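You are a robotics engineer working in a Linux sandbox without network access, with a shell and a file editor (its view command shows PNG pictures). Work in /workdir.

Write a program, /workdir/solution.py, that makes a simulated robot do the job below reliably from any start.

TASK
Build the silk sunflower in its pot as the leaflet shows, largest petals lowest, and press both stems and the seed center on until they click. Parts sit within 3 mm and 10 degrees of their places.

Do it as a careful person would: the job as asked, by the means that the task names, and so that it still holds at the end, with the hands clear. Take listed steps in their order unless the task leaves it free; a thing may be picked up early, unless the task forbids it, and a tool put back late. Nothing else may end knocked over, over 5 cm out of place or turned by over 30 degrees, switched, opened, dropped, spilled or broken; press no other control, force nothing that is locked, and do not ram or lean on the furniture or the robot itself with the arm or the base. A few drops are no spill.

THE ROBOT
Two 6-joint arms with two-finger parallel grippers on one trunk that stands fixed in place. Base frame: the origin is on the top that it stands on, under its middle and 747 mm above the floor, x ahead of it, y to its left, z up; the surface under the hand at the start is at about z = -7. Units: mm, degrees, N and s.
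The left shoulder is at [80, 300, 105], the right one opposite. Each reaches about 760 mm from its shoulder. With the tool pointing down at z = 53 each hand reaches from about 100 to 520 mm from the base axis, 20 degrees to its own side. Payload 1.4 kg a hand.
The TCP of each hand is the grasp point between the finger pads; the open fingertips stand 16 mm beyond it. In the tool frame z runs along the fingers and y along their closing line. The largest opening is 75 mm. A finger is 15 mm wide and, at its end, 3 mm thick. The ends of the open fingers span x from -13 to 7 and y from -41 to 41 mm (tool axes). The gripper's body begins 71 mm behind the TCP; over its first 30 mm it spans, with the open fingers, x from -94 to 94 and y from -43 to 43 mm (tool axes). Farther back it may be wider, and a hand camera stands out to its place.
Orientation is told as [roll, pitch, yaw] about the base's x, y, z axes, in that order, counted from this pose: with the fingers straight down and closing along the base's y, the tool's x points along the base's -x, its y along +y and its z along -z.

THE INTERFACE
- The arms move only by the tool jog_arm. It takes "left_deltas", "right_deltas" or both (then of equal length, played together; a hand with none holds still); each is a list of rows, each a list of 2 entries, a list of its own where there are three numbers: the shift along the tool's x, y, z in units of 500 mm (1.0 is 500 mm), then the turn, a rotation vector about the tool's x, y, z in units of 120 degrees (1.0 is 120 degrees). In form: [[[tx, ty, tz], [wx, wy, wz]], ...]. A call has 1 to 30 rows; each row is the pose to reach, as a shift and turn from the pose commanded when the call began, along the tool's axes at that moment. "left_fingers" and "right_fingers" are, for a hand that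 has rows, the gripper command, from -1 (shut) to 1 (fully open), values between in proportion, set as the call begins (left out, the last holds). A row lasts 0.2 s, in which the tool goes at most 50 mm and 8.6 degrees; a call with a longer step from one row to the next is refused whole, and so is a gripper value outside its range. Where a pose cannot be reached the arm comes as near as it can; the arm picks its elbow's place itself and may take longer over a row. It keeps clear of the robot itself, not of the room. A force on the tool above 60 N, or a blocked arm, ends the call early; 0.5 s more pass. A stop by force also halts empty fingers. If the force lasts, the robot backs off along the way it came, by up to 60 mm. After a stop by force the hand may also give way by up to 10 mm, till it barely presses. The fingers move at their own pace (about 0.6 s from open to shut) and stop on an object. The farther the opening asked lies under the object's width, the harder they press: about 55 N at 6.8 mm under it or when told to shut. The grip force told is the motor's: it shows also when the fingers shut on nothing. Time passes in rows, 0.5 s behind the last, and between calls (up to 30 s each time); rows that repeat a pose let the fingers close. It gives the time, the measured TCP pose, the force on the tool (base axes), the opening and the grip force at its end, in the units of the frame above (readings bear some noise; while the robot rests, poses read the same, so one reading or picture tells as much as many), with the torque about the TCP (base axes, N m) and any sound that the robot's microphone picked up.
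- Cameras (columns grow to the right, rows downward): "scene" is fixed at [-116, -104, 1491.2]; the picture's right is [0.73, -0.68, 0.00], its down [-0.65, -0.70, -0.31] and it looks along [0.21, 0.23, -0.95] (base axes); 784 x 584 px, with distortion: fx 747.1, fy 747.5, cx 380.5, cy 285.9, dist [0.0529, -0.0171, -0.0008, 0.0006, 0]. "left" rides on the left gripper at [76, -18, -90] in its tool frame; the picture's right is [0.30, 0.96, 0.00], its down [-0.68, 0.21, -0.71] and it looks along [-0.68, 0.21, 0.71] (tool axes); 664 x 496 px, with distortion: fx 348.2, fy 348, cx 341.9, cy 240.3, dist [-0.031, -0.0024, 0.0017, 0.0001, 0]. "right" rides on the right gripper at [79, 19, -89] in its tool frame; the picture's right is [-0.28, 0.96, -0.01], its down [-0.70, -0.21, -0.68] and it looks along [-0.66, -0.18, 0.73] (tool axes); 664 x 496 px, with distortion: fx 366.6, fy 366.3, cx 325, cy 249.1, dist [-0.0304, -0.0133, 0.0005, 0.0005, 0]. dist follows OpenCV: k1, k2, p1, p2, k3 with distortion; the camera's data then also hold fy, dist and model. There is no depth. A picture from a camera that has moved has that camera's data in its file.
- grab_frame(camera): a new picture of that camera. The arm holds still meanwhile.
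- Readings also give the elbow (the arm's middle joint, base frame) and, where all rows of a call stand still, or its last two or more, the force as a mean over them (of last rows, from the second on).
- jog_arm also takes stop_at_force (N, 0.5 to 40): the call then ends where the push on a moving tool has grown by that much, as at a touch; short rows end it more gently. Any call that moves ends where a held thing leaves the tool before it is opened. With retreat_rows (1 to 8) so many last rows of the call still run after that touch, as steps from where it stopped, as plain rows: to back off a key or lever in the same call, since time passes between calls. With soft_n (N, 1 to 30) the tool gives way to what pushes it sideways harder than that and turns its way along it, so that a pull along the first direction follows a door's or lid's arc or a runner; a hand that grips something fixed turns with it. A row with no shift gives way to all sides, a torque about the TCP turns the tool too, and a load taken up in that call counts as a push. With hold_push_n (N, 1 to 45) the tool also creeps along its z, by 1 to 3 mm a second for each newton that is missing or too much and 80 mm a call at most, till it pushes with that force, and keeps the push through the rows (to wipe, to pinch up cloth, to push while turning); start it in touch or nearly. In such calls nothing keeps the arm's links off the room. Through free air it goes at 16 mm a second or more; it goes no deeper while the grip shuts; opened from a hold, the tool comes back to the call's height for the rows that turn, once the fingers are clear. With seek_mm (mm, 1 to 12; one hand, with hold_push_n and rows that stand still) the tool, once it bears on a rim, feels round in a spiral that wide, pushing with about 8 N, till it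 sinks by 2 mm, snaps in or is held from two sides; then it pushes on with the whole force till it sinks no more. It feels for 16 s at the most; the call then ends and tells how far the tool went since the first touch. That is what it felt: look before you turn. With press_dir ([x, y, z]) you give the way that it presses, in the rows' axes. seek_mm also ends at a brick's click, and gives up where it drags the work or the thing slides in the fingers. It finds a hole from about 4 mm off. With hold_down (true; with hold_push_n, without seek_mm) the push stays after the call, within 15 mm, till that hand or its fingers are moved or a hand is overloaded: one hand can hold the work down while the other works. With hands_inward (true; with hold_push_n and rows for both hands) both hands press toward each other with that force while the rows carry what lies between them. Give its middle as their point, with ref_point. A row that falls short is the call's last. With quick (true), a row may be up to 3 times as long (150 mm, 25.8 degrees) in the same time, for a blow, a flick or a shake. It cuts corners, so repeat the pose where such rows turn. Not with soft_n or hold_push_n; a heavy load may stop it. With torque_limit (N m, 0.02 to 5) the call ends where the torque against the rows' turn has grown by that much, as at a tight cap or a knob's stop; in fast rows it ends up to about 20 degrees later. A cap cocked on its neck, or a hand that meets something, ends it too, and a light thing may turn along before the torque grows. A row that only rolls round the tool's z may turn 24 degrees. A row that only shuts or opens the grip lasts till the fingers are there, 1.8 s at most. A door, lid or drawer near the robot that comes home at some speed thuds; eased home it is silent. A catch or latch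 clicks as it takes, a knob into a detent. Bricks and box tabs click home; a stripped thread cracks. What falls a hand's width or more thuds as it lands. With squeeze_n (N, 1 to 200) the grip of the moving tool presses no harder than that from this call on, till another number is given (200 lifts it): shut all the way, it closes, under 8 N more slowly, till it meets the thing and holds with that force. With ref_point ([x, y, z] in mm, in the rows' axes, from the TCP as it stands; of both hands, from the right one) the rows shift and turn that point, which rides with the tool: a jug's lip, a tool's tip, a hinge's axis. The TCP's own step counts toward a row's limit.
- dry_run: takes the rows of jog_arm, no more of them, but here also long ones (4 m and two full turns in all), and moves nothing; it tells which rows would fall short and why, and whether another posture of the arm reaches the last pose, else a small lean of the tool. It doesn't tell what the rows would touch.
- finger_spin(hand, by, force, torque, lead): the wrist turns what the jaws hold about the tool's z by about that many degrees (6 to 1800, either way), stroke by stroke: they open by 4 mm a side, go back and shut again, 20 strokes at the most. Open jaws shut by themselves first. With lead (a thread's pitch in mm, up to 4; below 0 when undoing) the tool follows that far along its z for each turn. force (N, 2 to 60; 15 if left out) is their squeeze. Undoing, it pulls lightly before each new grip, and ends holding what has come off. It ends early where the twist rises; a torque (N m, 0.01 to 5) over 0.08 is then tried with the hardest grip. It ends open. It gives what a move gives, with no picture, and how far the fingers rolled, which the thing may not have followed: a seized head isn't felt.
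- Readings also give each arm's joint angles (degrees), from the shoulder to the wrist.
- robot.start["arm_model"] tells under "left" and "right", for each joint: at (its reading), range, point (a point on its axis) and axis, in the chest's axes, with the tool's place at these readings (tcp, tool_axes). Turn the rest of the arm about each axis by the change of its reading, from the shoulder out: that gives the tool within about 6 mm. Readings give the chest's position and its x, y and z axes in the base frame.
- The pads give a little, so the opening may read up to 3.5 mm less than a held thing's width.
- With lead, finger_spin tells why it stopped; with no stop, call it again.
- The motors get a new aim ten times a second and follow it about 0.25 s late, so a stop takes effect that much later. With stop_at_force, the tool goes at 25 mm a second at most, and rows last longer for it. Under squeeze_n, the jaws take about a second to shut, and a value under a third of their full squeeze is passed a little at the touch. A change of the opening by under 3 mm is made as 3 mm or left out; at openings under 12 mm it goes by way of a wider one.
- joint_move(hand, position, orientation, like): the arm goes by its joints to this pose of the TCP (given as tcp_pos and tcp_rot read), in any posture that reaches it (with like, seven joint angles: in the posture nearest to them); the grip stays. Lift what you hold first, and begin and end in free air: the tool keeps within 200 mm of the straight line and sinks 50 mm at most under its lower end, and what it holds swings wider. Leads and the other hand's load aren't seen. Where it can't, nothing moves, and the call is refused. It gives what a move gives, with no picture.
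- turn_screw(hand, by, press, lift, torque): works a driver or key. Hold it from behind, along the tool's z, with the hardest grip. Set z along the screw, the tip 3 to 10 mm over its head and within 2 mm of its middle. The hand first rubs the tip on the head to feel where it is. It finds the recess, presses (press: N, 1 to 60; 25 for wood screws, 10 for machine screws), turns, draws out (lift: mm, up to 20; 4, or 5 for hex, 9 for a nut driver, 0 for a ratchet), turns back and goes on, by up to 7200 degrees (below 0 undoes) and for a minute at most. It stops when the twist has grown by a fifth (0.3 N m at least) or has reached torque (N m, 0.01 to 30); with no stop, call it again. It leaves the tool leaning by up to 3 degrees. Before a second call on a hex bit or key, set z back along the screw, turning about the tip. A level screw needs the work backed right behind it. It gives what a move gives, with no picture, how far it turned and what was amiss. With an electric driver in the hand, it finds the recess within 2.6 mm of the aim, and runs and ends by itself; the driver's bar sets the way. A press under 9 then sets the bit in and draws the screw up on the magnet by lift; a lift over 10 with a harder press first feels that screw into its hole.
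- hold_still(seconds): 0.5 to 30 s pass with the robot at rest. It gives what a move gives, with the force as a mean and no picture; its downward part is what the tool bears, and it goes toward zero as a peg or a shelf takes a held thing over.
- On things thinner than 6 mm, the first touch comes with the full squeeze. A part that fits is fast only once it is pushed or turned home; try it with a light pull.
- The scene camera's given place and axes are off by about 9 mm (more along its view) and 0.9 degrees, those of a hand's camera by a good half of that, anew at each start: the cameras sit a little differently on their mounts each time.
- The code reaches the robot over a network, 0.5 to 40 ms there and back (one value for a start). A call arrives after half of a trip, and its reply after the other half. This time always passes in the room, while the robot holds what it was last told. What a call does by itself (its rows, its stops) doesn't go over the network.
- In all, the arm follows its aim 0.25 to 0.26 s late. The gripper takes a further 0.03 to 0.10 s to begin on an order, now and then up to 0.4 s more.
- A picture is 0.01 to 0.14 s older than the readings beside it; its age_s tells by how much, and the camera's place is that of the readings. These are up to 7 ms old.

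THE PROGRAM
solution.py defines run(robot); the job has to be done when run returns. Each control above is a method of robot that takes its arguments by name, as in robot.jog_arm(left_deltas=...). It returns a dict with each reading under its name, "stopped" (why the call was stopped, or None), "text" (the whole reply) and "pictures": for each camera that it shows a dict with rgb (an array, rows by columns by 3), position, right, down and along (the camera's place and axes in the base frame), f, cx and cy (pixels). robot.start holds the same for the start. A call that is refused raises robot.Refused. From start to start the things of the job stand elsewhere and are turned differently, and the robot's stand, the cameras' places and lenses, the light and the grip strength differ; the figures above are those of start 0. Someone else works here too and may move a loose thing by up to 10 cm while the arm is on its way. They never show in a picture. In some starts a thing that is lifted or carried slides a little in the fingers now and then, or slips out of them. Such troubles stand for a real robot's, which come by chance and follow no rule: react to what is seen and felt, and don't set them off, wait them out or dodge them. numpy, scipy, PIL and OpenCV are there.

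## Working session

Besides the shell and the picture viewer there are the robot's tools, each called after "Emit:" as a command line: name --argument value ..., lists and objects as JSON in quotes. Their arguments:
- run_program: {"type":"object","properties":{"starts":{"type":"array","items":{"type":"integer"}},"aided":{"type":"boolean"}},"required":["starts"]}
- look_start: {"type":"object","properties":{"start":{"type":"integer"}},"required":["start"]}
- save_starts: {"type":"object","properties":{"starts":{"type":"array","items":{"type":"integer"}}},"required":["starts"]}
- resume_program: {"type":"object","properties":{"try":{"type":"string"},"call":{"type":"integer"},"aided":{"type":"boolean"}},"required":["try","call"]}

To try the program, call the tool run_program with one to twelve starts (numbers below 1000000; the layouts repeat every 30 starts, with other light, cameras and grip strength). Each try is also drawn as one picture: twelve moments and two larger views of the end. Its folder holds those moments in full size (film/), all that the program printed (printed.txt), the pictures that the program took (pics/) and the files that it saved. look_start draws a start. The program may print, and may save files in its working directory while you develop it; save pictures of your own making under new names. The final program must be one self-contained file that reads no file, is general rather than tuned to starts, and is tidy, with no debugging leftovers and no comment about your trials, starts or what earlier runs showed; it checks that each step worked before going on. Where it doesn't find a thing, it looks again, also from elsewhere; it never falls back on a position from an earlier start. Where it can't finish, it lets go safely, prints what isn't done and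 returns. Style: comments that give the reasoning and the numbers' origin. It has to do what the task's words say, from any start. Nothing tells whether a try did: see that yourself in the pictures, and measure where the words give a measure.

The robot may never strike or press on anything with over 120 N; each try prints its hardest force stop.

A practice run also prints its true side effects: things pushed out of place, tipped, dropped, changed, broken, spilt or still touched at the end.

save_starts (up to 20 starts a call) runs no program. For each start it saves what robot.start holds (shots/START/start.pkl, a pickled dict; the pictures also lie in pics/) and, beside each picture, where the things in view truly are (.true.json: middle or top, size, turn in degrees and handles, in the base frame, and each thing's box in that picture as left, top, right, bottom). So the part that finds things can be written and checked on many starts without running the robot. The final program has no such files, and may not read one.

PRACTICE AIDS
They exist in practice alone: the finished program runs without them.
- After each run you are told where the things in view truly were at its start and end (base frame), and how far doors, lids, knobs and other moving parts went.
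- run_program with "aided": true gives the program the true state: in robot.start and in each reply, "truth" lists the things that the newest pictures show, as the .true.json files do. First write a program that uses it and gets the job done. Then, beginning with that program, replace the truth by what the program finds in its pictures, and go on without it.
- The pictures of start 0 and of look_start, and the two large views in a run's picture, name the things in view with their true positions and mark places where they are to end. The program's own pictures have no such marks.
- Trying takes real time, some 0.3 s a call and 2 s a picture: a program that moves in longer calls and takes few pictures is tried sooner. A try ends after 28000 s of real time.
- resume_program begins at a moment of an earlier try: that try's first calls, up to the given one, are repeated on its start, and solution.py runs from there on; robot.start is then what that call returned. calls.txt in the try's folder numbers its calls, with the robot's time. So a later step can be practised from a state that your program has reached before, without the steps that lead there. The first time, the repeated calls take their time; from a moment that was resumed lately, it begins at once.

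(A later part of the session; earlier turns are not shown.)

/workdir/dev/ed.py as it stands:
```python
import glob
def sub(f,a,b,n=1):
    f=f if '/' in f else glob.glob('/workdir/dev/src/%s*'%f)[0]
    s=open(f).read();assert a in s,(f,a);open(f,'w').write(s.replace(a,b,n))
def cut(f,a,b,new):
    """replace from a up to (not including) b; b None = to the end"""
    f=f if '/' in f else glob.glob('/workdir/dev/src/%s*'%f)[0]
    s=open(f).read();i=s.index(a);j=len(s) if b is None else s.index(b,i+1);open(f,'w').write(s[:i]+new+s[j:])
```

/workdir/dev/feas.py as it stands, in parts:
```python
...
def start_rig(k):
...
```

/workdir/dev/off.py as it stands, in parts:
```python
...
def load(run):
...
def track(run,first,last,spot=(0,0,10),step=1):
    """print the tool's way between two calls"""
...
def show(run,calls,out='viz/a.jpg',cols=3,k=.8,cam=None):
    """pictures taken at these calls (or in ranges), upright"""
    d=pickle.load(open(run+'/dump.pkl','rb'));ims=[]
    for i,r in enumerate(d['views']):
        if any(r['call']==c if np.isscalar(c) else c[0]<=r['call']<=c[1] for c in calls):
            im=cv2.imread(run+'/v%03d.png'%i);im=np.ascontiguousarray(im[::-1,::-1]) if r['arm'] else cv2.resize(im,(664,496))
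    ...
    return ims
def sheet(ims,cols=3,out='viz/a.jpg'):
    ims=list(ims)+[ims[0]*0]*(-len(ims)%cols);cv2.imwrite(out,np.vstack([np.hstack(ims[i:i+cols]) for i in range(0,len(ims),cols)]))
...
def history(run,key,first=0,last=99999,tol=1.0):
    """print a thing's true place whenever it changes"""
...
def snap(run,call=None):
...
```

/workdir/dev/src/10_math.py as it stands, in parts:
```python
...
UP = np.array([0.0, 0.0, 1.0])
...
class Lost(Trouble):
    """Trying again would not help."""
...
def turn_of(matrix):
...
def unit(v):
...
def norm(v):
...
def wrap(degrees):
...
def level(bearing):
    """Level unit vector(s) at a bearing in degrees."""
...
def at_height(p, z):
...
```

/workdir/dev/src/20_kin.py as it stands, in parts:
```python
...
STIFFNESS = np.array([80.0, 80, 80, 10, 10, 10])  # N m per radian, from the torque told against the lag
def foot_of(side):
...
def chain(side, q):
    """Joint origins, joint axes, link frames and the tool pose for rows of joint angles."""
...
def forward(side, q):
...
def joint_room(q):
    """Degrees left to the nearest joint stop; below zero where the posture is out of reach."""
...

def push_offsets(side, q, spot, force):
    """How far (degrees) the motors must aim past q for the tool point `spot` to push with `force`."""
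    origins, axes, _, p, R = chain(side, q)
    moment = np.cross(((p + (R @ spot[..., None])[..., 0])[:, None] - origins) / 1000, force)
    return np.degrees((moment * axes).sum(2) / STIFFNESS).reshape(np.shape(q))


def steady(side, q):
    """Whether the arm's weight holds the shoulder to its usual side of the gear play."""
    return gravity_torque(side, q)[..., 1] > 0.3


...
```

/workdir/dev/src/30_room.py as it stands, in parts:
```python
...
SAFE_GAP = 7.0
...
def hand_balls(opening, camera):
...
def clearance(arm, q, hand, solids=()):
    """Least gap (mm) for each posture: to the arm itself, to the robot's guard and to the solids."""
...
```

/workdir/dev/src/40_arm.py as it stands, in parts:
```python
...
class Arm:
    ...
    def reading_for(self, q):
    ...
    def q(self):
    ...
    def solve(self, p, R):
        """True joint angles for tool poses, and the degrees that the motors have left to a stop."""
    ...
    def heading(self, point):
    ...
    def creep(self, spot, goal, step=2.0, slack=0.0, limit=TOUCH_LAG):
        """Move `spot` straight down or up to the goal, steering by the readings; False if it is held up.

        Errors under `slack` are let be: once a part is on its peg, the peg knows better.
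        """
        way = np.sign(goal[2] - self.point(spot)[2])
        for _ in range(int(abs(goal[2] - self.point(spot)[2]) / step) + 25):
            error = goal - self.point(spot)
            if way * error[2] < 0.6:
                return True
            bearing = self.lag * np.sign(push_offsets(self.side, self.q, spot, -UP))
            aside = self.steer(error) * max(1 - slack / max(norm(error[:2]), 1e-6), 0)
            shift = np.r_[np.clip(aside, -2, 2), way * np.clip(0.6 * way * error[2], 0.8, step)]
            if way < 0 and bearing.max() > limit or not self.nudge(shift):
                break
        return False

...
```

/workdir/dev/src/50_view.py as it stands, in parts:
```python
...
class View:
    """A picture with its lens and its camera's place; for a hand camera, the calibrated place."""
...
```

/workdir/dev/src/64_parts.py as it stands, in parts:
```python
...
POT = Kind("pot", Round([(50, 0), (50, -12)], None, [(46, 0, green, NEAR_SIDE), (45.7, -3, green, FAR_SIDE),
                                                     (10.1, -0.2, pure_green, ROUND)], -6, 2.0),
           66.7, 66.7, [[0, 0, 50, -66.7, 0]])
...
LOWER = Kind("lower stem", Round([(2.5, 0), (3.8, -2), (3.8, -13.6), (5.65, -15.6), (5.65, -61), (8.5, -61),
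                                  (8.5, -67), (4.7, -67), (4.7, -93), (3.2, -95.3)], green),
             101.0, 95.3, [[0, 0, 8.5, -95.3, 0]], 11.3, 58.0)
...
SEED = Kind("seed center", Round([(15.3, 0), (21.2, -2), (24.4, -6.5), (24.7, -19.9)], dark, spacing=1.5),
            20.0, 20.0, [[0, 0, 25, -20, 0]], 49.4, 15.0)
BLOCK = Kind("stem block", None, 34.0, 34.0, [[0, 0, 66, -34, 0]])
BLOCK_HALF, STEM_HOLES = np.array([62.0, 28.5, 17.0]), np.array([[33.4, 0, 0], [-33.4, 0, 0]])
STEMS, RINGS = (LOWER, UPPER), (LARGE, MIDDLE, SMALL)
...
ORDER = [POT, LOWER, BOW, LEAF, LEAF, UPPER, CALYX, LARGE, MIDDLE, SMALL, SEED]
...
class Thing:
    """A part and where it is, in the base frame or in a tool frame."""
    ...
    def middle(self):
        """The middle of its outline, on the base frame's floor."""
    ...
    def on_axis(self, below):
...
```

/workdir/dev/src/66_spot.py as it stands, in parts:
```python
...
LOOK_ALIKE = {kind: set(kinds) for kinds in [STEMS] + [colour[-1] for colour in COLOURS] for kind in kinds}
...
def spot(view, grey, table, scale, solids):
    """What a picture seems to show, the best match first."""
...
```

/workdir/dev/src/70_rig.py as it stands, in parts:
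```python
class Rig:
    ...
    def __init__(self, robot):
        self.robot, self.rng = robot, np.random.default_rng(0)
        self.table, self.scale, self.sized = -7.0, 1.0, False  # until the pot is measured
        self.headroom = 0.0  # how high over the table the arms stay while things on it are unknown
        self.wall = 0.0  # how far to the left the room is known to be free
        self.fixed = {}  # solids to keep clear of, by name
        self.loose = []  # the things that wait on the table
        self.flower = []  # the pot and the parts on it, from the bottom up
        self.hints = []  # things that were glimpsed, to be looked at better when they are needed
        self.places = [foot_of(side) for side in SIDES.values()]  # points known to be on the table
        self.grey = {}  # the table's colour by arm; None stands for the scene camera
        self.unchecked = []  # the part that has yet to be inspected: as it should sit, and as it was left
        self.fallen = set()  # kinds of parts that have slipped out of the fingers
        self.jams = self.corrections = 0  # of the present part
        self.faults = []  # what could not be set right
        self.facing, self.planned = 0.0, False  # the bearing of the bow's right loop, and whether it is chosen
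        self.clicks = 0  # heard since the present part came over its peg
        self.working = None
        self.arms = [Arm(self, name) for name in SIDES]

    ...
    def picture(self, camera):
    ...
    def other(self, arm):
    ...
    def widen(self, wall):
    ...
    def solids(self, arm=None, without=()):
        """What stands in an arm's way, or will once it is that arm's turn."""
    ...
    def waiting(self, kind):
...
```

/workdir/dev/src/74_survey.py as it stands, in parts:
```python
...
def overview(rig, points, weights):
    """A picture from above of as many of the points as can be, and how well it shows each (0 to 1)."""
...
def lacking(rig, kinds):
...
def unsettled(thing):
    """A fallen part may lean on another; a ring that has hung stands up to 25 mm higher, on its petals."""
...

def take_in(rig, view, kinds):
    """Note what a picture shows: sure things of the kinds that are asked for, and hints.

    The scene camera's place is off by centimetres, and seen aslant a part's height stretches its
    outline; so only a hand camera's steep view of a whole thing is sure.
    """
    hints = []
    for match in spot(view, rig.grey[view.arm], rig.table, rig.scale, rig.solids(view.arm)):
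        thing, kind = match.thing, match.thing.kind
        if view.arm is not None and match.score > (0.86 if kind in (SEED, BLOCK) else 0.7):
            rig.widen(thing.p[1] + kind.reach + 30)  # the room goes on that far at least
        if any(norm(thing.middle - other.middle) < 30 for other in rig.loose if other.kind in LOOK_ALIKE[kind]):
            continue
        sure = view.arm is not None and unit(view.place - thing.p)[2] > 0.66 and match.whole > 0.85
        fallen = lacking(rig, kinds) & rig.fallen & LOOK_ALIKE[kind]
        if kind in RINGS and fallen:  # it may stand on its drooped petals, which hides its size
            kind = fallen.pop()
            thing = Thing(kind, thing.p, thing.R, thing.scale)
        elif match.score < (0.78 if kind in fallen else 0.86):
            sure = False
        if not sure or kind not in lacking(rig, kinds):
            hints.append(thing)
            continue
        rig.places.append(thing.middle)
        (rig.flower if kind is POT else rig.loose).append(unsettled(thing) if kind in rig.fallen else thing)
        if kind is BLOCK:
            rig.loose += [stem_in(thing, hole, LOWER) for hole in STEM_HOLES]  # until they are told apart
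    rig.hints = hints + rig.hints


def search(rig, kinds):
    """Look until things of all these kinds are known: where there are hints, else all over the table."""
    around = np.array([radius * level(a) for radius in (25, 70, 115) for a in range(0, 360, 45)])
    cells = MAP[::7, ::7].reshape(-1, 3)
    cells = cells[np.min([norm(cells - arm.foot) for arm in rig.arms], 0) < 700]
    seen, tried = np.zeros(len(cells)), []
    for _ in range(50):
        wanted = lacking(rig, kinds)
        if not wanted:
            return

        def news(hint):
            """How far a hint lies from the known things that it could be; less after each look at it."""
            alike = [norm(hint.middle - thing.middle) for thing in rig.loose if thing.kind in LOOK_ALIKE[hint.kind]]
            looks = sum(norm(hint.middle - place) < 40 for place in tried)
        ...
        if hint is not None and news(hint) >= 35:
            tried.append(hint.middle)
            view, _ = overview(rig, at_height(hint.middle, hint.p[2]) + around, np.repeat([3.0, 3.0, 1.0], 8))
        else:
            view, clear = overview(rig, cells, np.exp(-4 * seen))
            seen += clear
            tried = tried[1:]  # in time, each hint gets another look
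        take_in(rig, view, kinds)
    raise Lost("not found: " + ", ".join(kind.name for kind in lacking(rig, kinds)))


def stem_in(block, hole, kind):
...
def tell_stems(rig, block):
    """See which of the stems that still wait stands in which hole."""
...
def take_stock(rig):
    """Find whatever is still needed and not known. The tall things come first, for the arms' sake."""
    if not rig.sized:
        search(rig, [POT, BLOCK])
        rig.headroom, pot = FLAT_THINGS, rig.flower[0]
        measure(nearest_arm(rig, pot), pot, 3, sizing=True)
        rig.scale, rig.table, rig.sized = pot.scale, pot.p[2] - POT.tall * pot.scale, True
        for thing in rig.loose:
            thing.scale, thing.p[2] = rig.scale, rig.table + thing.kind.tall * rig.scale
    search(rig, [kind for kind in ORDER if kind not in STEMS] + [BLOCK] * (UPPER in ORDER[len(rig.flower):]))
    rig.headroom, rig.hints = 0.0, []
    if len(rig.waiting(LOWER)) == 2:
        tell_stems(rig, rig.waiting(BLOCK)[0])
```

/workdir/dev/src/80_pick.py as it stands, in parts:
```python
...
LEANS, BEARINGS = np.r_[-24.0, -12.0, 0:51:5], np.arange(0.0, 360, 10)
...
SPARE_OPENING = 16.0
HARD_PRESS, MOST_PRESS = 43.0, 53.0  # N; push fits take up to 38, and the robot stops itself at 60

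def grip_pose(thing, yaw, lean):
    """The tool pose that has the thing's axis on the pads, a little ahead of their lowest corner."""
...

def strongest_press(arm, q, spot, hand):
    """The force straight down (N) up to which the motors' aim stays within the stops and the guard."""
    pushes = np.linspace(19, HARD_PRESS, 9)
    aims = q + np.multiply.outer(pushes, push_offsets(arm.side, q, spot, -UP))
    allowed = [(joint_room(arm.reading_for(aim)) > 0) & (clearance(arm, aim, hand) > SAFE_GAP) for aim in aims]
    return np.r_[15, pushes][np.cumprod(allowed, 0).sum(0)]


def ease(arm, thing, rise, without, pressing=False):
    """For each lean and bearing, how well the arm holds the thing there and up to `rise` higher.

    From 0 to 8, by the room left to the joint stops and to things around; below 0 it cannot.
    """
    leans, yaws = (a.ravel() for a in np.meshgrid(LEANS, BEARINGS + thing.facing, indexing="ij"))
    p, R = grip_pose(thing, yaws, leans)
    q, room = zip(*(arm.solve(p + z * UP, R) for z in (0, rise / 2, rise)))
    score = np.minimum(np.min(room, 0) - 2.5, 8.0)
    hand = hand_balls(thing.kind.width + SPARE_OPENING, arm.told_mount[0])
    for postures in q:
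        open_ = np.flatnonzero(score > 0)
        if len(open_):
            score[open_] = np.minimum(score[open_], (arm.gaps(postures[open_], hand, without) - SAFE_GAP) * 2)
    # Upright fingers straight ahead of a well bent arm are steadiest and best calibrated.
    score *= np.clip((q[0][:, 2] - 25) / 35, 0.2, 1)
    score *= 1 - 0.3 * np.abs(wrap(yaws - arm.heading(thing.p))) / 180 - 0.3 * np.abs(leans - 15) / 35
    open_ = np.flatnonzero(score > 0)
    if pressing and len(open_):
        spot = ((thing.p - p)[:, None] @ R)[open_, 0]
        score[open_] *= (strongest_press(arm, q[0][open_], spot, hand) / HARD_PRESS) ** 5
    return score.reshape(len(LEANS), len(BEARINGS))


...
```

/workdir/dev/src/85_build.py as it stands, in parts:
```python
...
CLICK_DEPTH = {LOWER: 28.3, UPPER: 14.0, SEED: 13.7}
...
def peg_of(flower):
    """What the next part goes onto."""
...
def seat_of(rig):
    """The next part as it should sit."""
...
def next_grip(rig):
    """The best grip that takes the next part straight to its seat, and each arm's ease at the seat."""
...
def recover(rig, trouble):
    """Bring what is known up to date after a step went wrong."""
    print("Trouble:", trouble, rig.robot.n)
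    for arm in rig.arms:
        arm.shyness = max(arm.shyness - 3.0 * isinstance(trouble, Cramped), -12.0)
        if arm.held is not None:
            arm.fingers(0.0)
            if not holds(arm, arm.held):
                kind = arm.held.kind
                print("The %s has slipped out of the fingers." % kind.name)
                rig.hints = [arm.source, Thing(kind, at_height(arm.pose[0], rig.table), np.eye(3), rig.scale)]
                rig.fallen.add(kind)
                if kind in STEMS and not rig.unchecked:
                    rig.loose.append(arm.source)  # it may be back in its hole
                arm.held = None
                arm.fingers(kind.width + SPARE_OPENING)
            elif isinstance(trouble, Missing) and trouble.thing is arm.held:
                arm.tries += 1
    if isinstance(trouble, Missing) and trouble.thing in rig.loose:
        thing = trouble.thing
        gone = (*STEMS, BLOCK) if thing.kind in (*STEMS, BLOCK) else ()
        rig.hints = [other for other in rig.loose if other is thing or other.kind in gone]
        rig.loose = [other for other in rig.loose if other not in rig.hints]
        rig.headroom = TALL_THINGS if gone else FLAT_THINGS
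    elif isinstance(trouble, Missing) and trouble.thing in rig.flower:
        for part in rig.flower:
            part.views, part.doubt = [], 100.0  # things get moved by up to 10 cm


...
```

```bash
cd /workdir && cat > /tmp/c.py <<'E'
exec(open('dev/off.py').read())
rig=snap('030_start24',843);arm=rig.arms[1];seat=seat_of(rig);print(seat.p,rig.table,rig.scale,[norm(seat.p[:2]-a.foot[:2]) for a in rig.arms])
hand=hand_balls(50,arm.told_mount[0])
def fmax(q,spot,tilt=0,h=0):
    last=0
    for F in np.arange(10,60.):
        f=F*(-UP+np.tan(np.radians(tilt))*level(h))
        aim=q+push_offsets(arm.side,q,spot,f)
        (p,R),(p1,R1)=forward(arm.side,q),forward(arm.side,aim)
        if joint_room(arm.reading_for(aim))<0: return '%2dj'%last
        if clearance(arm,aim,hand)[0]<SAFE_GAP: return '%2dg'%last
        if norm(p-p1)+1.745*norm(turn_of(R1@R.T))>238: return '%2db'%last
        last=F
    return '60 '
for depth in (15,19):
  SEED.depth=depth
  for tilt in (0,5):
    print('depth',depth,'tilt',tilt,'lean',list(range(10,55,3)))
    for r in range(230,560,30):
        s=Thing(SEED,at_height(arm.foot+r*level(20),seat.p[2]),np.eye(3),rig.scale);row=[]
        for lean in range(10,55,3):
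            p,R=grip_pose(s,20.,float(lean));q,room=arm.solve(p,R);q2,room2=arm.solve(p+34*UP,R)
            row.append(fmax(q,R.T@(s.p-p),tilt,20) if min(room,room2)>2.5 else ' - ')
        print(r,' '.join(row))
  break
import glob
R=[]
for i in range(30):
    T=json.load(open(glob.glob('shots/%d/pics/*scene*.true.json'%i)[0]));T=T if isinstance(T,list) else T.get('things',T)
    pot=[t for t in T if 'planter' in t['name']]
    if pot: c=np.array(pot[0]['centre']);R.append((i,*[int(norm(c[:2]-foot_of(s)[:2])) for s in (1,-1)]))
print(R)
E
python3 /tmp/c.py
```

```text
[ 286.78 -194.19  215.8 ] -8.20334148143661 1.0352263841054852 [np.float64(543.7410795928522), np.float64(250.24497382934842)]
depth 15 tilt 0 lean [10, 13, 16, 19, 22, 25, 28, 31, 34, 37, 40, 43, 46, 49, 52]
230  -   -   -   -   -  29j 30j 31j 32j 33j 33j 34j 33b 31b 29b
260  -   -   -   -   -  34j 35j 36j 37j 37j 38j 35b 32b 30b 28b
290  -   -   -   -   -  37j 39j 40j 41j 40b 37b 34b 31b 29b 15g
320  -   -   -   -   -  39j 40j 42j 43j 39b 35b 33b 30b 28b 21g
350  -   -   -   -   -  38j 41j 43j 41b 37b 34b 32b 29b 27b 26b
380  -   -   -   -   -  34j 39j 42j 40b 36b 33b 31b 29b 27b 25b
410  -   -   -   -   -   -  35j 39j 38b 35b 32b 30b 28b 26b 24b
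440  -   -   -   -   -   -   -  34j 37b 34b 31b 29b 27b 25b 24b
470  -   -   -   -   -   -   -   -  34j 33b 30b 28b 26b 24b 23b
500  -   -   -   -   -   -   -   -   -   -  29b 27b 25b 24b 22b
530  -   -   -   -   -   -   -   -   -   -   -   -  25b 23b 22b
depth 15 tilt 5 lean [10, 13, 16, 19, 22, 25, 28, 31, 34, 37, 40, 43, 46, 49, 52]
230  -   -   -   -   -  43j 41j 40j 40j 39j 39j 39j 36b 34b 31b
260  -   -   -   -   -  51j 48j 47j 46j 45j 42b 38b 35b 32b 17g
290  -   -   -   -   -  56j 53j 51j 50j 45b 40b 37b 34b 31b 16g
320  -   -   -   -   -  57j 55j 54j 48b 43b 39b 36b 33b 30b 22g
350  -   -   -   -   -  56j 56j 51b 46b 41b 38b 34b 32b 29b 27b
380  -   -   -   -   -  51j 53j 49b 44b 40b 36b 33b 31b 28b 27b
410  -   -   -   -   -   -  47j 47b 42b 38b 35b 32b 30b 28b 26b
440  -   -   -   -   -   -   -  44b 40b 37b 34b 31b 29b 27b 25b
470  -   -   -   -   -   -   -   -  39b 35b 32b 30b 28b 26b 24b
500  -   -   -   -   -   -   -   -   -   -  31b 29b 27b 25b 23b
530  -   -   -   -   -   -   -   -   -   -   -   -  26b 24b 23b
[(0, 276, 545), (1, 365, 257), (2, 307, 381), (3, 512, 177), (4, 327, 318), (5, 228, 659), (6, 190, 455), (7, 275, 513), (8, 402, 226), (9, 256, 560), (10, 340, 454), (11, 447, 324), (12, 257, 387), (13, 360, 437), (14, 207, 596), (15, 271, 357), (16, 259, 493), (17, 274, 588), (18, 254, 510), (19, 354, 331), (20, 163, 508), (21, 347, 389), (22, 294, 527), (23, 261, 556), (24, 545, 223), (25, 262, 636), (26, 414, 198), (27, 351, 273), (28, 301, 469), (29, 336, 488)]
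```

```bash
cd /workdir && tar czf bak/src_$(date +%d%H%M)b.tgz dev && cat > /tmp/e.py <<'E'
from ed import *
cut('20','def push_offsets','def steady','''def push_offsets(side, q, spot, push):
    """How far (degrees) the motors must aim past q for the tool point `spot` to push down (N).

    A hard push slants by up to 6 degrees away from the wrist, which spares that soft joint; its
    line still ends well inside the pot's foot.
    """
    origins, axes, _, p, R = chain(side, q)
    levers = ((p + (R @ spot[..., None])[..., 0])[:, None] - origins) / 1000
    away = levers[:, 3:4] * [1, 1, 0]
    force = 0.18 * max(push - 20, 0) * away / np.maximum(norm(away), 0.05)[..., None] - push * UP
    return np.degrees((np.cross(levers, force) * axes).sum(2) / STIFFNESS).reshape(np.shape(q))


def counts_as_blocked(side, q, aim):
    """The robot gives a move up when its command lies about 160 mm and 42 degrees from the tool."""
    (p, R), (p_aim, R_aim) = forward(side, q), forward(side, aim)
    return norm(p_aim - p) + 1.75 * norm(turn_of(R_aim @ np.swapaxes(R, -1, -2))) > 238


''')
sub('40','push_offsets(self.side, self.q, spot, -UP)','push_offsets(self.side, self.q, spot, 1.0)')
cut('80','def strongest_press','def ease','''def strongest_press(arm, q, spot, hand):
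    """The push (N) up to which the robot lets the motors aim where they have to."""
    pushes = np.linspace(19, HARD_PRESS, 10)
    allowed = [(joint_room(arm.reading_for(aim)) > 0) & (clearance(arm, aim, hand) > SAFE_GAP)
               & ~counts_as_blocked(arm.side, q, aim)
               for aim in (q + push_offsets(arm.side, q, spot, push) for push in pushes)]
    return np.r_[15, pushes][np.cumprod(allowed, 0).sum(0)]


''')
sub('80','HARD_PRESS, MOST_PRESS = 43.0, 53.0  # N; push fits take up to 38, and the robot stops itself at 60','HARD_PRESS, MOST_PRESS = 46.0, 53.0  # N; push fits take up to 38 and friction some more; the robot stops at 60')
E
PYTHONPATH=dev python3 /tmp/e.py; grep -n "push_offsets" dev/src/*; cat dev/feas.py
```

```text
dev/src/20_kin.py:69:def push_offsets(side, q, spot, push):
dev/src/40_arm.py:224:            bearing = self.lag * np.sign(push_offsets(self.side, self.q, spot, 1.0))
dev/src/80_pick.py:28:               for aim in (q + push_offsets(arm.side, q, spot, push) for push in pushes)]
dev/src/85_build.py:131:            aim = arm.reading + push_offsets(arm.side, arm.q, end, -push * UP)
exec(open('/workdir/dev/off.py').read())
def start_rig(k):
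    st=pickle.load(open(f'shots/{k}/start.pkl','rb'));T={}
    for f in glob.glob(f'shots/{k}/pics/*.true.json'):
        j=json.load(open(f));j=j if isinstance(j,list) else j[[x for x in j if isinstance(j[x],list)][0]]
        for t in j: T[t['name'],tuple(t['centre'])]=t
    st['truth']=list(T.values());rig=Rig(types.SimpleNamespace(start=st));truth_things(rig);rig.scale=rig.flower[0].scale
    rig.places+=[t.middle for t in rig.loose];rig.widen(max([440]+[t.p[1]+t.kind.reach+30 for t in rig.loose]))
    for kind in ORDER:
        if kind in lacking(rig,ORDER) and kind not in STEMS: rig.loose.append(free_places(rig,Thing(kind,UP,np.eye(3),1),1)[0])
    return rig
if __name__=='__main__':
  for k in map(int,sys.argv[1:]):
    rig=start_rig(k);out=[];t=time.time()
    if lacking(rig,ORDER): print(k,'stems unknown');continue
    for kind in ORDER[1:]:
        if kind is BOW: tot,rig.facing,trapped=max(rehearse(rig,f) for f in np.arange(0.,360,20))
        g,there=next_grip(rig);out.append('%s%3.1f/%2d'%(g.arm.name[0],g.score,g.lean) if g.score>0 else '   X   ');rig.loose.remove(g.thing);rig.flower.append(seat_of(rig))
    print('%2d'%k,rig.flower[0].p[:2],'%3.0f'%rig.facing,' '.join(out),[x[0].kind.name for x in trapped],'%.0fs'%(time.time()-t),flush=True)
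```

```bash
cd /workdir && cat > /tmp/e.py <<'E'
from ed import *
sub('85','end, -push * UP)','end, push)')
E
PYTHONPATH=dev python3 /tmp/e.py; cat > /tmp/c.py <<'E'
import sys;sys.path.insert(0,'dev')
from feas import *
for k in range(30):
    rig=start_rig(k);out=[]
    if lacking(rig,ORDER): print(k,'stems unknown');continue
    for kind in ORDER[1:]:
        seat=seat_of(rig)
        if kind in CLICK_DEPTH:
            g,there=next_grip(rig);arm=g.arm;row=np.abs(LEANS-g.lean).argmin();yaw=BEARINGS[there[arm][row].argmax()]+seat.facing
            p,R=grip_pose(seat,yaw,g.lean);q=arm.solve(p,R)[0];hand=hand_balls(kind.width+16,arm.told_mount[0])
            out.append('%s sc %.1f lean %2d yaw %4d F %2.0f |'%(arm.name[0],g.score,g.lean,wrap(yaw-arm.heading(seat.p)),strongest_press(arm,q[None],(R.T@(seat.p-p))[None],hand)[0]))
        rig.loose.remove(rig.waiting(kind)[0]);rig.flower.append(seat)
    print('%2d'%k,[int(norm(rig.flower[0].middle-a.foot)) for a in rig.arms],*out,flush=True)
E
python3 /tmp/c.py
```

```text
 0 [276, 545] l sc 7.9 lean 15 yaw    4 F 46 | l sc 7.2 lean 25 yaw    4 F 46 | l sc 1.9 lean 45 yaw   34 F 46 |
 1 [365, 257] r sc 8.0 lean 15 yaw   -1 F 46 | r sc 7.3 lean 25 yaw   -1 F 46 | r sc 6.9 lean 30 yaw   -1 F 46 |
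 2 [307, 381] l sc 8.0 lean 15 yaw   -3 F 46 | r sc 7.3 lean 25 yaw   -3 F 46 | r sc 3.8 lean 45 yaw   46 F 43 |
 3 [512, 177] r sc 7.1 lean 15 yaw  -47 F 46 | r sc 3.3 lean 25 yaw   -7 F 46 | r sc -0.2 lean 40 yaw   -7 F 31 |
 4 [327, 318] r sc 8.0 lean 15 yaw    1 F 46 | r sc 7.3 lean 25 yaw    1 F 46 | r sc 6.9 lean 30 yaw    1 F 46 |
 5 [228, 659] l sc 7.7 lean 15 yaw   25 F 46 | l sc 6.9 lean 30 yaw   -4 F 46 | l sc 6.9 lean 30 yaw   -4 F 46 |
 6 [190, 455] r sc 7.6 lean 20 yaw    3 F 46 | l sc 3.6 lean 30 yaw   15 F 43 | r sc 2.2 lean 35 yaw    3 F 37 |
 7 [275, 513] l sc 8.0 lean 15 yaw    1 F 46 | l sc 7.1 lean 25 yaw    1 F 46 | l sc 7.0 lean 25 yaw    1 F 46 |
 8 [402, 226] r sc 7.6 lean 15 yaw  -26 F 46 | l sc 6.9 lean 30 yaw   -2 F 46 | r sc 3.3 lean 35 yaw    3 F 40 |
 9 [256, 560] l sc 8.0 lean 15 yaw    1 F 46 | l sc 7.3 lean 25 yaw    1 F 46 | l sc 6.6 lean 30 yaw    1 F 46 |
10 [340, 454] l sc 7.9 lean 15 yaw    1 F 46 | l sc 7.0 lean 25 yaw    1 F 46 | r sc 3.1 lean 35 yaw   24 F 40 |
11 [447, 324] r sc 8.0 lean 15 yaw   -2 F 46 | r sc 7.3 lean 25 yaw   -2 F 46 | r sc 7.3 lean 25 yaw   -2 F 46 |
12 [257, 387] r sc 8.0 lean 15 yaw   -2 F 46 | l sc 7.1 lean 25 yaw    3 F 46 | r sc 6.7 lean 30 yaw   -2 F 46 |
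13 [360, 437] l sc 8.0 lean 15 yaw    3 F 46 | l sc 7.1 lean 25 yaw    3 F 46 | r sc 5.3 lean 30 yaw   -3 F 46 |
14 [207, 596] l sc 7.6 lean 15 yaw   31 F 46 | l sc 6.9 lean 30 yaw    1 F 46 | l sc 4.0 lean 30 yaw    1 F 43 |
15 [271, 357] l sc 8.0 lean 15 yaw    0 F 46 | l sc 7.0 lean 25 yaw    0 F 46 | r sc 6.9 lean 30 yaw   -4 F 46 |
16 [259, 493] l sc 7.9 lean 15 yaw   -3 F 46 | l sc 7.2 lean 25 yaw   -3 F 46 | l sc 6.7 lean 30 yaw   -3 F 46 |
17 [274, 588] l sc 7.9 lean 15 yaw   -4 F 46 | l sc 7.3 lean 25 yaw   -4 F 46 | l sc 6.8 lean 30 yaw   -4 F 46 |
18 [254, 510] l sc 8.0 lean 15 yaw    2 F 46 | l sc 7.2 lean 25 yaw    2 F 46 | l sc 5.6 lean 40 yaw  -17 F 46 |
19 [354, 331] r sc 8.0 lean 15 yaw    0 F 46 | r sc 7.3 lean 25 yaw    0 F 46 | r sc 7.3 lean 25 yaw    0 F 46 |
20 [163, 508] l sc 4.7 lean 15 yaw   50 F 46 | l sc 0.6 lean 25 yaw   10 F 46 | r sc 0.5 lean 45 yaw   24 F 28 |
21 [347, 389] r sc 8.0 lean 15 yaw    3 F 46 | r sc 7.3 lean 25 yaw    3 F 46 | l sc 6.9 lean 30 yaw    2 F 46 |
22 [294, 527] l sc 8.0 lean 15 yaw   -1 F 46 | l sc 7.3 lean 25 yaw   -1 F 46 | l sc 6.9 lean 30 yaw   -1 F 46 |
23 [261, 556] l sc 8.0 lean 15 yaw    2 F 46 | l sc 7.3 lean 25 yaw    2 F 46 | l sc 6.7 lean 30 yaw    2 F 46 |
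24 [545, 223] r sc 7.7 lean 15 yaw  -24 F 46 | r sc 6.9 lean 30 yaw   -4 F 46 | r sc 6.4 lean 30 yaw   -4 F 46 |
25 [262, 636] l sc 7.9 lean 15 yaw    4 F 46 | l sc 7.3 lean 25 yaw    4 F 46 | l sc 6.6 lean 35 yaw    4 F 46 |
26 [414, 198] l sc 7.1 lean 25 yaw  -18 F 46 | r sc 6.8 lean 30 yaw  -13 F 46 | r sc 2.6 lean 30 yaw   -3 F 40 |
27 [351, 273] r sc 8.0 lean 15 yaw   -1 F 46 | r sc 7.3 lean 25 yaw   -1 F 46 | l sc -0.0 lean 45 yaw  -44 F 46 |
28 [301, 469] l sc 8.0 lean 15 yaw    0 F 46 | l sc 7.3 lean 25 yaw    0 F 46 | l sc 7.0 lean 30 yaw    0 F 46 |
29 [336, 488] l sc 7.9 lean 15 yaw   -4 F 46 | l sc 7.1 lean 25 yaw   -4 F 46 | l sc 6.9 lean 30 yaw   -4 F 46 |
```

```bash
cd /workdir && grep -v "fit#" runs/030_start14/notes.txt | cut -c1-330 | head -30; cat > /tmp/c.py <<'E'
import sys;sys.path.insert(0,'dev')
from feas import *
A=[]
for k in range(30):
    rig=start_rig(k)
    A+=[(t.kind.name,*t.middle[:2],min(norm(t.middle-a.foot) for a in rig.arms)) for t in rig.loose+rig.flower]
for n in sorted({a[0] for a in A}):
    x=np.array([a[1:] for a in A if a[0]==n]);print(n,x.min(0),x.max(0))
E
python3 /tmp/c.py
```

```text
   spot v0 S leaf(144,-64)1.08/1.0 seed (204,101)1.07/1.0 leaf(324,4)1.04/1.0 pot(246,251)1.01/1.0 large(344,426)1.00/1.0 stem (379,119)1.00/1.0 small(276,796)0.99/1.0 bow(221,-214)0.84/1.0 seed (439,116)0.74/0.8 leaf(489,549)0.66/1.0
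   spot v1 S leaf(144,-64)1.09/1.0 seed (204,101)1.07/1.0 leaf(324,4)1.04/1.0 pot(246,251)1.01/1.0 calyx(541,546)1.01/1.0 large(344,426)1.00/1.0 stem (379,119)1.00/1.0 small(276,794)0.98/1.0 seed (439,119)0.75/0.8
   spot v18 S leaf(144,-64)1.08/1.0 seed (204,101)1.07/1.0 calyx(541,546)1.02/1.0 pot(246,251)1.01/1.0 small(276,796)0.99/1.0 seed (339,124)0.66/1.0 small(306,411)0.62/1.0
   spot v35 S leaf(144,-64)1.08/1.0 seed (204,101)1.07/1.0 calyx(541,546)1.01/1.0 pot(246,251)1.01/1.0 large(344,426)1.00/1.0 small(276,794)0.99/1.0 seed (339,136)0.78/1.0
@72
   spot v36 l stem (-99,596)1.01/0.6 pot(254,261)1.00/1.0 large(356,441)0.98/0.9 small(299,819)0.96/1.0 small(89,454)0.69/0.4
   spot v37 l stem (-106,819)1.12/0.5 small(84,474)0.76/0.5
   spot v38 l stem (-94,806)1.04/0.9 stem (-39,834)1.00/0.9
   spot v39 l stem (-41,844)0.99/1.0 stem (-106,844)0.97/0.9
   spot v43 l stem (-74,766)1.11/0.8 middl(101,466)0.99/1.0
   spot v44 l large(356,439)1.00/1.0 calyx(554,559)0.95/0.7
   spot v45 l calyx(559,561)1.03/1.0
   spot v46 l small(299,819)0.99/1.0
   spot v47 l leaf(146,-54)1.10/1.0 bow(219,-201)1.05/0.9 seed (209,114)0.99/0.8 leaf(326,11)0.99/0.8 stem (381,126)0.93/0.7
   spot v48 l seed (209,114)1.03/1.0 stem (381,131)0.90/0.8 leaf(151,-54)0.84/0.4 small(124,459)0.69/0.4
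   spot v49 l leaf(326,11)1.09/1.0 stem (391,124)0.82/0.5 stem (521,134)0.68/0.4 stem (464,134)0.61/0.7
Trouble: the stem block is not where it was 113
@113
   spot v54 l stem (-39,839)1.01/1.0 stem (-99,814)1.00/0.9
Trouble: the stem block is not where it was 123
@123
   spot v59 l stem (-44,851)0.95/0.7 small(299,816)0.89/0.7
   spot v60 l stem (-94,819)1.03/0.9 stem (-36,841)0.97/1.0
Trouble: the stem block is not where it was 135
@135
   spot v65 l stem (-36,836)1.01/1.0 stem (-104,826)0.99/0.9
Trouble: the stem block is not where it was 145
@145
   spot v70 l stem (-94,814)1.03/0.9
   spot v71 l stem (-94,859)1.17/0.8
bow [  51.82 -568.84  125.03] [410.63 126.01 407.96]
calyx [ 71.   -87.   172.35] [649.   632.   609.31]
large petal ring [185.     8.   142.39] [406.   496.   394.32]
leaf [  94.08 -521.83  121.47] [434.08 238.68 451.16]
lower stem [ 184.   -308.    216.54] [398.   164.   404.62]
middle petal ring [ 22.    84.   166.36] [632. 658. 572.]
pot [ 118.   -206.    163.78] [334.   319.   360.72]
seed center [  98.  -658.   126.4] [471.   122.   470.96]
small petal ring [ -29.   -132.    138.45] [656.   816.   640.08]
stem block [ 217.   -308.    237.03] [428.   163.   430.11]
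upper stem [ 249.   -308.    259.49] [457. 169. 460.]
```

```bash
cd /workdir && cat > /tmp/e.py <<'E'
from ed import *
cut('74','def take_in','def search','''def take_in(rig, view, kinds, need=0.0):
    """Note what a picture shows: sure things of the kinds that are asked for, and hints.

    The scene camera's place is off by centimetres, and seen aslant a part's height stretches its
    outline; so only a hand camera's steep view of a whole thing is sure, unless close looks there
    have come to nothing. As the `need` grows from 0 to 1, less will do.
    """
    hints = []
    for match in spot(view, rig.grey[view.arm], rig.table, rig.scale, rig.solids(view.arm)):
        thing, kind = match.thing, match.thing.kind
        if view.arm is not None and match.score > 0.7 and kind not in (SEED, BLOCK):  # brown may be a shadow
            rig.widen(thing.p[1] + kind.reach + 30)  # the room goes on that far at least
        if nearness(thing, rig.loose).min() < 30:
            continue
        sure = (view.arm is not None and unit(view.place - thing.p)[2] > 0.66 - 0.15 * need
                and match.whole > 0.85 - 0.4 * need and np.sum(nearness(thing, rig.missed) < 110) < 2 + int(4 * need))
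        fallen = lacking(rig, kinds) & rig.fallen & LOOK_ALIKE[kind]
        if kind in RINGS and fallen:  # it may stand on its drooped petals, which hides its size
            kind = fallen.pop()
            thing = Thing(kind, thing.p, thing.R, thing.scale)
        elif match.score < (0.78 if kind in fallen else 0.86) - 0.15 * need:
            sure = False
        if not sure or kind not in lacking(rig, kinds):
            hints.append(thing)
            continue
        (rig.flower if kind is POT else rig.loose).append(unsettled(thing) if kind in rig.fallen else thing)
        if kind is BLOCK:
            rig.loose += [stem_in(thing, hole, LOWER) for hole in STEM_HOLES]  # until they are told apart
    rig.hints = hints + rig.hints


''')
sub('74','def take_in','''def nearness(thing, others):
    """How far a thing lies from those of the others that it could be taken for; 130 mm stands for none."""
    return np.array([norm(thing.middle - other.middle) for other in others if other.kind in LOOK_ALIKE[thing.kind]] + [130.0])


def take_in''')
cut('74','    for _ in range(50):','    raise Lost("not found','''    for need in np.linspace(0, 1, 50):
        wanted = lacking(rig, kinds)
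        if not wanted:
            return

        def news(hint):
            """Most for a hint apart from known things and in front of the robot; less after each look at it."""
            looks = sum(norm(hint.middle - place) < 40 for place in tried)
            return (nearness(hint, rig.loose).min() * 0.4 ** looks * bool(LOOK_ALIKE[hint.kind] & wanted)
                    - norm(hint.middle - [300, 0, 0]) / 100)

        if max(map(news, rig.hints), default=0) < 32:
            take_in(rig, View(rig.picture("scene")), kinds)
        hint = max(rig.hints, key=news, default=None)
        if hint is not None and news(hint) >= 32:
            tried.append(hint.middle)
            view, _ = overview(rig, at_height(hint.middle, hint.p[2]) + around, np.repeat([3.0, 3.0, 1.0], 8))
        else:
            view, clear = overview(rig, cells, np.exp(-4 * seen))
            seen += clear
            tried = tried[1:]  # in time, each hint gets another look
        take_in(rig, view, kinds, need)
''')
sub('74','''        tell_stems(rig, rig.waiting(BLOCK)[0])''','''        tell_stems(rig, rig.waiting(BLOCK)[0])
    rig.places += [thing.middle for thing in rig.loose + rig.flower[:1]]''')
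sub('70','''        self.places =''','''        self.missed = []  # things that a close look did not show where they had been sighted
        self.places =''')
sub('85','''        rig.loose = [other for other in rig.loose if other not in rig.hints]
''','''        rig.loose = [other for other in rig.loose if other not in rig.hints]
        rig.missed += rig.hints
''')
E
PYTHONPATH=dev python3 /tmp/e.py; grep -n "middle petal ring" runs/030_start2/notes.txt | head -3; awk '/middle petal ring (left|right) score/{f=1} f' runs/030_start2/notes.txt | cut -c1-150 | grep -v "spot v" | head -40
```

```text
279:middle petal ring left score 5.9 lean 30 yaw 180
296:Trouble: the middle petal ring is not where it was 833
297:The middle petal ring has slipped out of the fingers.
middle petal ring left score 5.9 lean 30 yaw 180
      fit#165 [794] shares [0.99] moved [ 0.71 -0.07 -0.18] turn [0. 0. 0.] scale 1.026
      fit#166 [805] shares [0.94] moved [ 0.22 -1.36 -0.15] turn [-0.1  0.2 -0. ] scale 1.028
      fit#167 [805] shares [0.92] moved [ 0.3  -1.41 -0.08] turn [-0.9  1.7  0. ] scale 1.025
@805
      fit#168 [807] shares [0.99 1.   0.99] moved [0.23 0.1  0.03] turn [ 0.3  0.1 -0. ] scale 1.026
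      fit#169 [809] shares [0.94] moved [-0.03 -0.05  0.06] turn [-0.1  0.1  0. ] scale 1.027
      fit#170 [809] shares [0.89] moved [ 0.02 -0.    0.12] turn [-1.6  0.4  0. ] scale 1.026
   [829] ['stopped in row 1 (left hand): the held thing left the tool; the commanded pose is now the measured one']
   blocked (0, 0) [ 0.8 -3.1  3.1] 829
      fit#171 [833] shares [0.] moved [ 0.16 -0.48  1.12] turn [-0. -0.  0.] scale 1.026
      fit#172 [833] shares [0.09] moved [-2.49 -2.75  1.71] turn [ 0.9 -0.9 -0. ] scale 1.027
      fit#173 [833] shares [0.3] moved [ 3.15 -3.51 10.27] turn [ 1.1 -3.5 -0. ] scale 1.026
      fit#174 [833] shares [0.23] moved [ 2.75 -2.97  8.64] turn [ 1.3 -3.8 -0. ] scale 1.026
      fit#175 [833] shares [0.17] moved [ 1.13 -5.58 11.  ] turn [-1.5 -7.3  0. ] scale 1.026
      fit#176 [833] shares [0.1] moved [ 1.58 -2.7   7.54] turn [0.3 1.7 0. ] scale 1.026
      fit#177 [833] shares [0.1] moved [-1.26 -7.72 12.04] turn [-3.9 -7.1  0. ] scale 1.025
Trouble: the middle petal ring is not where it was 833
The middle petal ring has slipped out of the fingers.
@835
      fit#178 [838] shares [0.23] moved [19.3   6.58 10.55] turn [ 0.1 -0.  -0. ] scale 1.026
Trouble: the upper stem is not where it was 838
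@838
      fit#179 [840] shares [0.11] moved [  9.52 -20.78   0.38] turn [-0. -0. -0.] scale 1.037
      fit#180 [840] shares [0.08] moved [  5.33 -49.5    0.6 ] turn [-0. -0. -0.] scale 1.032
      fit#181 [840] shares [0.14] moved [21.89 20.9   0.03] turn [ 0. -0. -0.] scale 1.030
      fit#182 [840] shares [0.16] moved [27.47  8.01  0.2 ] turn [-0. -0. -0.] scale 1.036
      fit#183 [840] shares [0.17] moved [39.03 -0.23  0.63] turn [-0. -0. -0.] scale 1.056
      fit#184 [840] shares [0.2] moved [47.77 -2.89  0.64] turn [-0. -0. -0.] scale 1.049
      fit#185 [840] shares [0.17] moved [-10.2   23.53  -0.24] turn [0. 0. 0.] scale 1.020
      fit#186 [840] shares [0.14] moved [-4.73 -9.74  0.03] turn [-0.  0. -0.] scale 1.027
      fit#187 [840] shares [0.18] moved [ 9.89 35.08 -0.57] turn [0. 0. 0.] scale 1.005
      fit#188 [840] shares [0.18] moved [ 2.4   5.89 -0.22] turn [ 0. -0.  0.] scale 1.011
      fit#189 [840] shares [0.16] moved [ 5.74  8.04 -0.04] turn [ 0. -0.  0.] scale 1.026
      fit#190 [840] shares [0.35] moved [28.65 -1.4   0.51] turn [-0.  0. -0.] scale 1.049
      fit#191 [840] shares [0.21] moved [ 22.7  -29.34   0.91] turn [-0. -0. -0.] scale 1.068
      fit#192 [840] shares [0.2] moved [ 21.48 -32.94   0.54] turn [ 0. -0. -0.] scale 1.041
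      fit#193 [840] shares [0.12] moved [ 17.72 -34.09   0.48] turn [-0. -0. -0.] scale 1.042
      fit#194 [840] shares [0.18] moved [-16.53  33.03  -0.77] turn [0. 0. 0.] scale 1.001
      fit#195 [840] shares [0.18] moved [-15.92  34.14  -0.54] turn [-0.  0.  0.] scale 1.017
```

```bash
cd /workdir && cat > /tmp/c.py <<'E'
exec(open('dev/off.py').read())
r='runs/030_start2'
rig=snap('030_start2',805);a=rig.arms[0];end=a.held.on_axis(10);print(peg_of(rig.flower).p)
track(r,808,833,end)
history(r,'middle',800,840,.5);history(r,'upper',780,840,.5)
sheet(show(r,[805,807,809,833,838,840],k=.75))
E
python3 /tmp/c.py
```

```text
[220.32  46.72 211.24]
808 l [217.7  43.4 254.8] lag [-0.4 -0.2 -0.   0.3  0.4  0.2] F [-1.6  1.3 -2.8] w 23.2
810 l [220.3  45.9 251.6] lag [-0.3 -0.8  1.  -0.6  0.2 -0.3] F [-0.1 -1.7  0.7] w 23.2
811 l [220.4  47.4 245. ] lag [-0.3 -1.2  1.1 -1.   0.1 -0.3] F [ 1.2 -2.4  2.8] w 23.2
812 l [219.9  48.2 241.2] lag [-0.3 -1.   0.9 -1.1  0.1 -0.4] F [ 1.3 -1.7  2.9] w 23.2
813 l [220.8  47.  237.1] lag [-0.2 -1.1  1.  -1.1  0.1 -0.3] F [ 0.7 -1.9  3. ] w 23.2
814 l [220.2  48.  233.7] lag [-0.2 -0.9  0.9 -1.2  0.1 -0.3] F [ 0.6 -2.1  2.2] w 23.2
815 l [221.   47.1 229. ] lag [-0.1 -1.   0.8 -1.1  0.2 -0.2] F [ 0.7 -2.3  2.2] w 23.2
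816 l [221.3  47.2 225.3] lag [-0.2 -0.8  0.7 -0.9  0.1 -0.2] F [ 1.4 -1.2  2.5] w 23.2
817 l [220.8  48.  221.3] lag [ 0.1 -0.7  0.6 -1.   0.3 -0. ] F [ 0.7 -3.4  4.2] w 23.2
818 l [220.9  47.8 217.5] lag [ 0.1 -0.6  0.4 -0.8  0.3  0. ] F [ 2.3 -2.3  2.4] w 23.2
819 l [220.5  46.9 217.9] lag [ 0.  -0.6  0.6 -0.9  0.3  0.1] F [ 1.5 -1.8  2.4] w 23.2
820 l [220.9  46.4 216.7] lag [ 0.1 -0.7  0.6 -0.8  0.3  0.1] F [ 1.6 -2.4  2.4] w 23.2
821 l [220.9  46.5 216.4] lag [ 0.1 -0.8  0.8 -0.8  0.3  0.1] F [ 1.7 -2.   2.5] w 23.2
822 l [220.5  47.1 215.2] lag [ 0.1 -0.7  0.6 -0.8  0.3  0.1] F [ 1.7 -2.6  2. ] w 23.2
823 l [221.1  47.  214.1] lag [ 0.1 -0.6  0.6 -0.6  0.1  0. ] F [ 0.3  1.8 -1.1] w 23.2
824 l [221.   46.8 214.1] lag [ 0.1 -0.8  1.  -0.9  0.1  0. ] F [ 2.2 -0.4  2. ] w 23.2
825 l [220.9  46.7 214.1] lag [ 0.1 -0.9  1.5 -1.2  0.1  0.1] F [ 1.8 -1.3  3.3] w 23.2
826 l [220.7  46.7 213.6] lag [ 0.1 -0.6  1.3 -0.9 -0.   0. ] F [ 1.9 -1.7  3.4] w 23.2
827 l [220.5  46.9 213.2] lag [ 0.1 -0.4  1.3 -0.8  0.   0.1] F [ 2.3 -1.5  3.5] w 23.2
828 l [220.8  46.3 212.9] lag [ 0.  -0.2  1.4 -0.6 -0.   0. ] F [ 2.8 -2.   6.2] w 23.2
829 l [221.3  43.7 214.3] lag [ 0.2 -0.1  1.5  0.   0.4  0.1] F [-0.5  0.2  3.1] w 7.6
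830 l [221.4  43.6 214.4] lag [ 0.2 -0.1  1.6  0.1  0.4  0.1] F [-0.41  0.03  2.34] w 7.2
831 l [221.1  43.7 214.5] lag [ 0.2 -0.4  1.6  0.3  0.5 -0. ] F [-0.5 -0.4  0.4] w 7.2
832 l [221.1  43.8 214.7] lag [-0.  -0.6  1.7  0.6  0.4 -0.2] F [-0.1 -0.7  1.8] w 7.2
800 middle petal r [36.0, 129.0, -3.0] [128.0, 122.0, 13.0] -54.0 [-11.0, 4.0]
803 middle petal r [35.0, 129.0, -3.0] [128.0, 122.0, 13.0] -53.0 [-11.0, 4.0]
804 middle petal r [35.0, 130.0, 28.0] [128.0, 122.0, 13.0] -51.0 [6.0, 51.0]
806 middle petal r [118.0, 117.0, 196.0] [128.0, 122.0, 13.0] 40.0 [172.0, 220.0]
808 middle petal r [227.0, 36.0, 237.0] [128.0, 122.0, 13.0] 67.0 [214.0, 259.0]
810 middle petal r [230.0, 39.0, 233.0] [128.0, 122.0, 13.0] 68.0 [211.0, 256.0]
811 middle petal r [229.0, 41.0, 226.0] [128.0, 122.0, 13.0] 68.0 [204.0, 249.0]
812 middle petal r [229.0, 42.0, 222.0] [128.0, 122.0, 13.0] 68.0 [200.0, 245.0]
813 middle petal r [229.0, 40.0, 219.0] [128.0, 122.0, 13.0] 68.0 [196.0, 241.0]
814 middle petal r [229.0, 41.0, 215.0] [128.0, 122.0, 13.0] 68.0 [193.0, 238.0]
815 middle petal r [230.0, 40.0, 211.0] [128.0, 122.0, 13.0] 68.0 [188.0, 233.0]
816 middle petal r [230.0, 40.0, 207.0] [128.0, 122.0, 13.0] 68.0 [185.0, 229.0]
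817 middle petal r [229.0, 41.0, 203.0] [128.0, 122.0, 13.0] 68.0 [180.0, 225.0]
818 middle petal r [229.0, 41.0, 199.0] [128.0, 122.0, 13.0] 68.0 [177.0, 221.0]
819 middle petal r [229.0, 40.0, 199.0] [128.0, 122.0, 13.0] 68.0 [177.0, 221.0]
820 middle petal r [230.0, 40.0, 198.0] [128.0, 122.0, 13.0] 68.0 [176.0, 221.0]
822 middle petal r [229.0, 40.0, 196.0] [128.0, 122.0, 13.0] 68.0 [174.0, 219.0]
823 middle petal r [230.0, 41.0, 196.0] [128.0, 122.0, 13.0] 68.0 [173.0, 218.0]
825 middle petal r [230.0, 40.0, 196.0] [128.0, 122.0, 13.0] 68.0 [173.0, 218.0]
826 middle petal r [229.0, 41.0, 195.0] [128.0, 122.0, 13.0] 68.0 [172.0, 218.0]
828 middle petal r [228.0, 42.0, 194.0] [128.0, 122.0, 13.0] 68.0 [170.0, 218.0]
829 middle petal r [228.0, 43.0, 200.0] [128.0, 122.0, 13.0] 68.0 [146.0, 254.0]
830 middle petal r [227.0, 43.0, 197.0] [128.0, 122.0, 13.0] 69.0 [146.0, 248.0]
831 middle petal r [227.0, 43.0, 197.0] [128.0, 122.0, 13.0] 70.0 [146.0, 249.0]
834 middle petal r [227.0, 43.0, 197.0] [128.0, 122.0, 13.0] 71.0 [146.0, 249.0]
835 middle petal r [228.0, 42.0, 181.0] [128.0, 122.0, 13.0] 82.0 [144.0, 219.0]
780 thick upper st [229.0, 41.0, 160.0] [16.0, 16.0, 93.0] 14.0 [114.0, 207.0]
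782 thick upper st [228.0, 42.0, 160.0] [16.0, 16.0, 93.0] 14.0 [114.0, 207.0]
```

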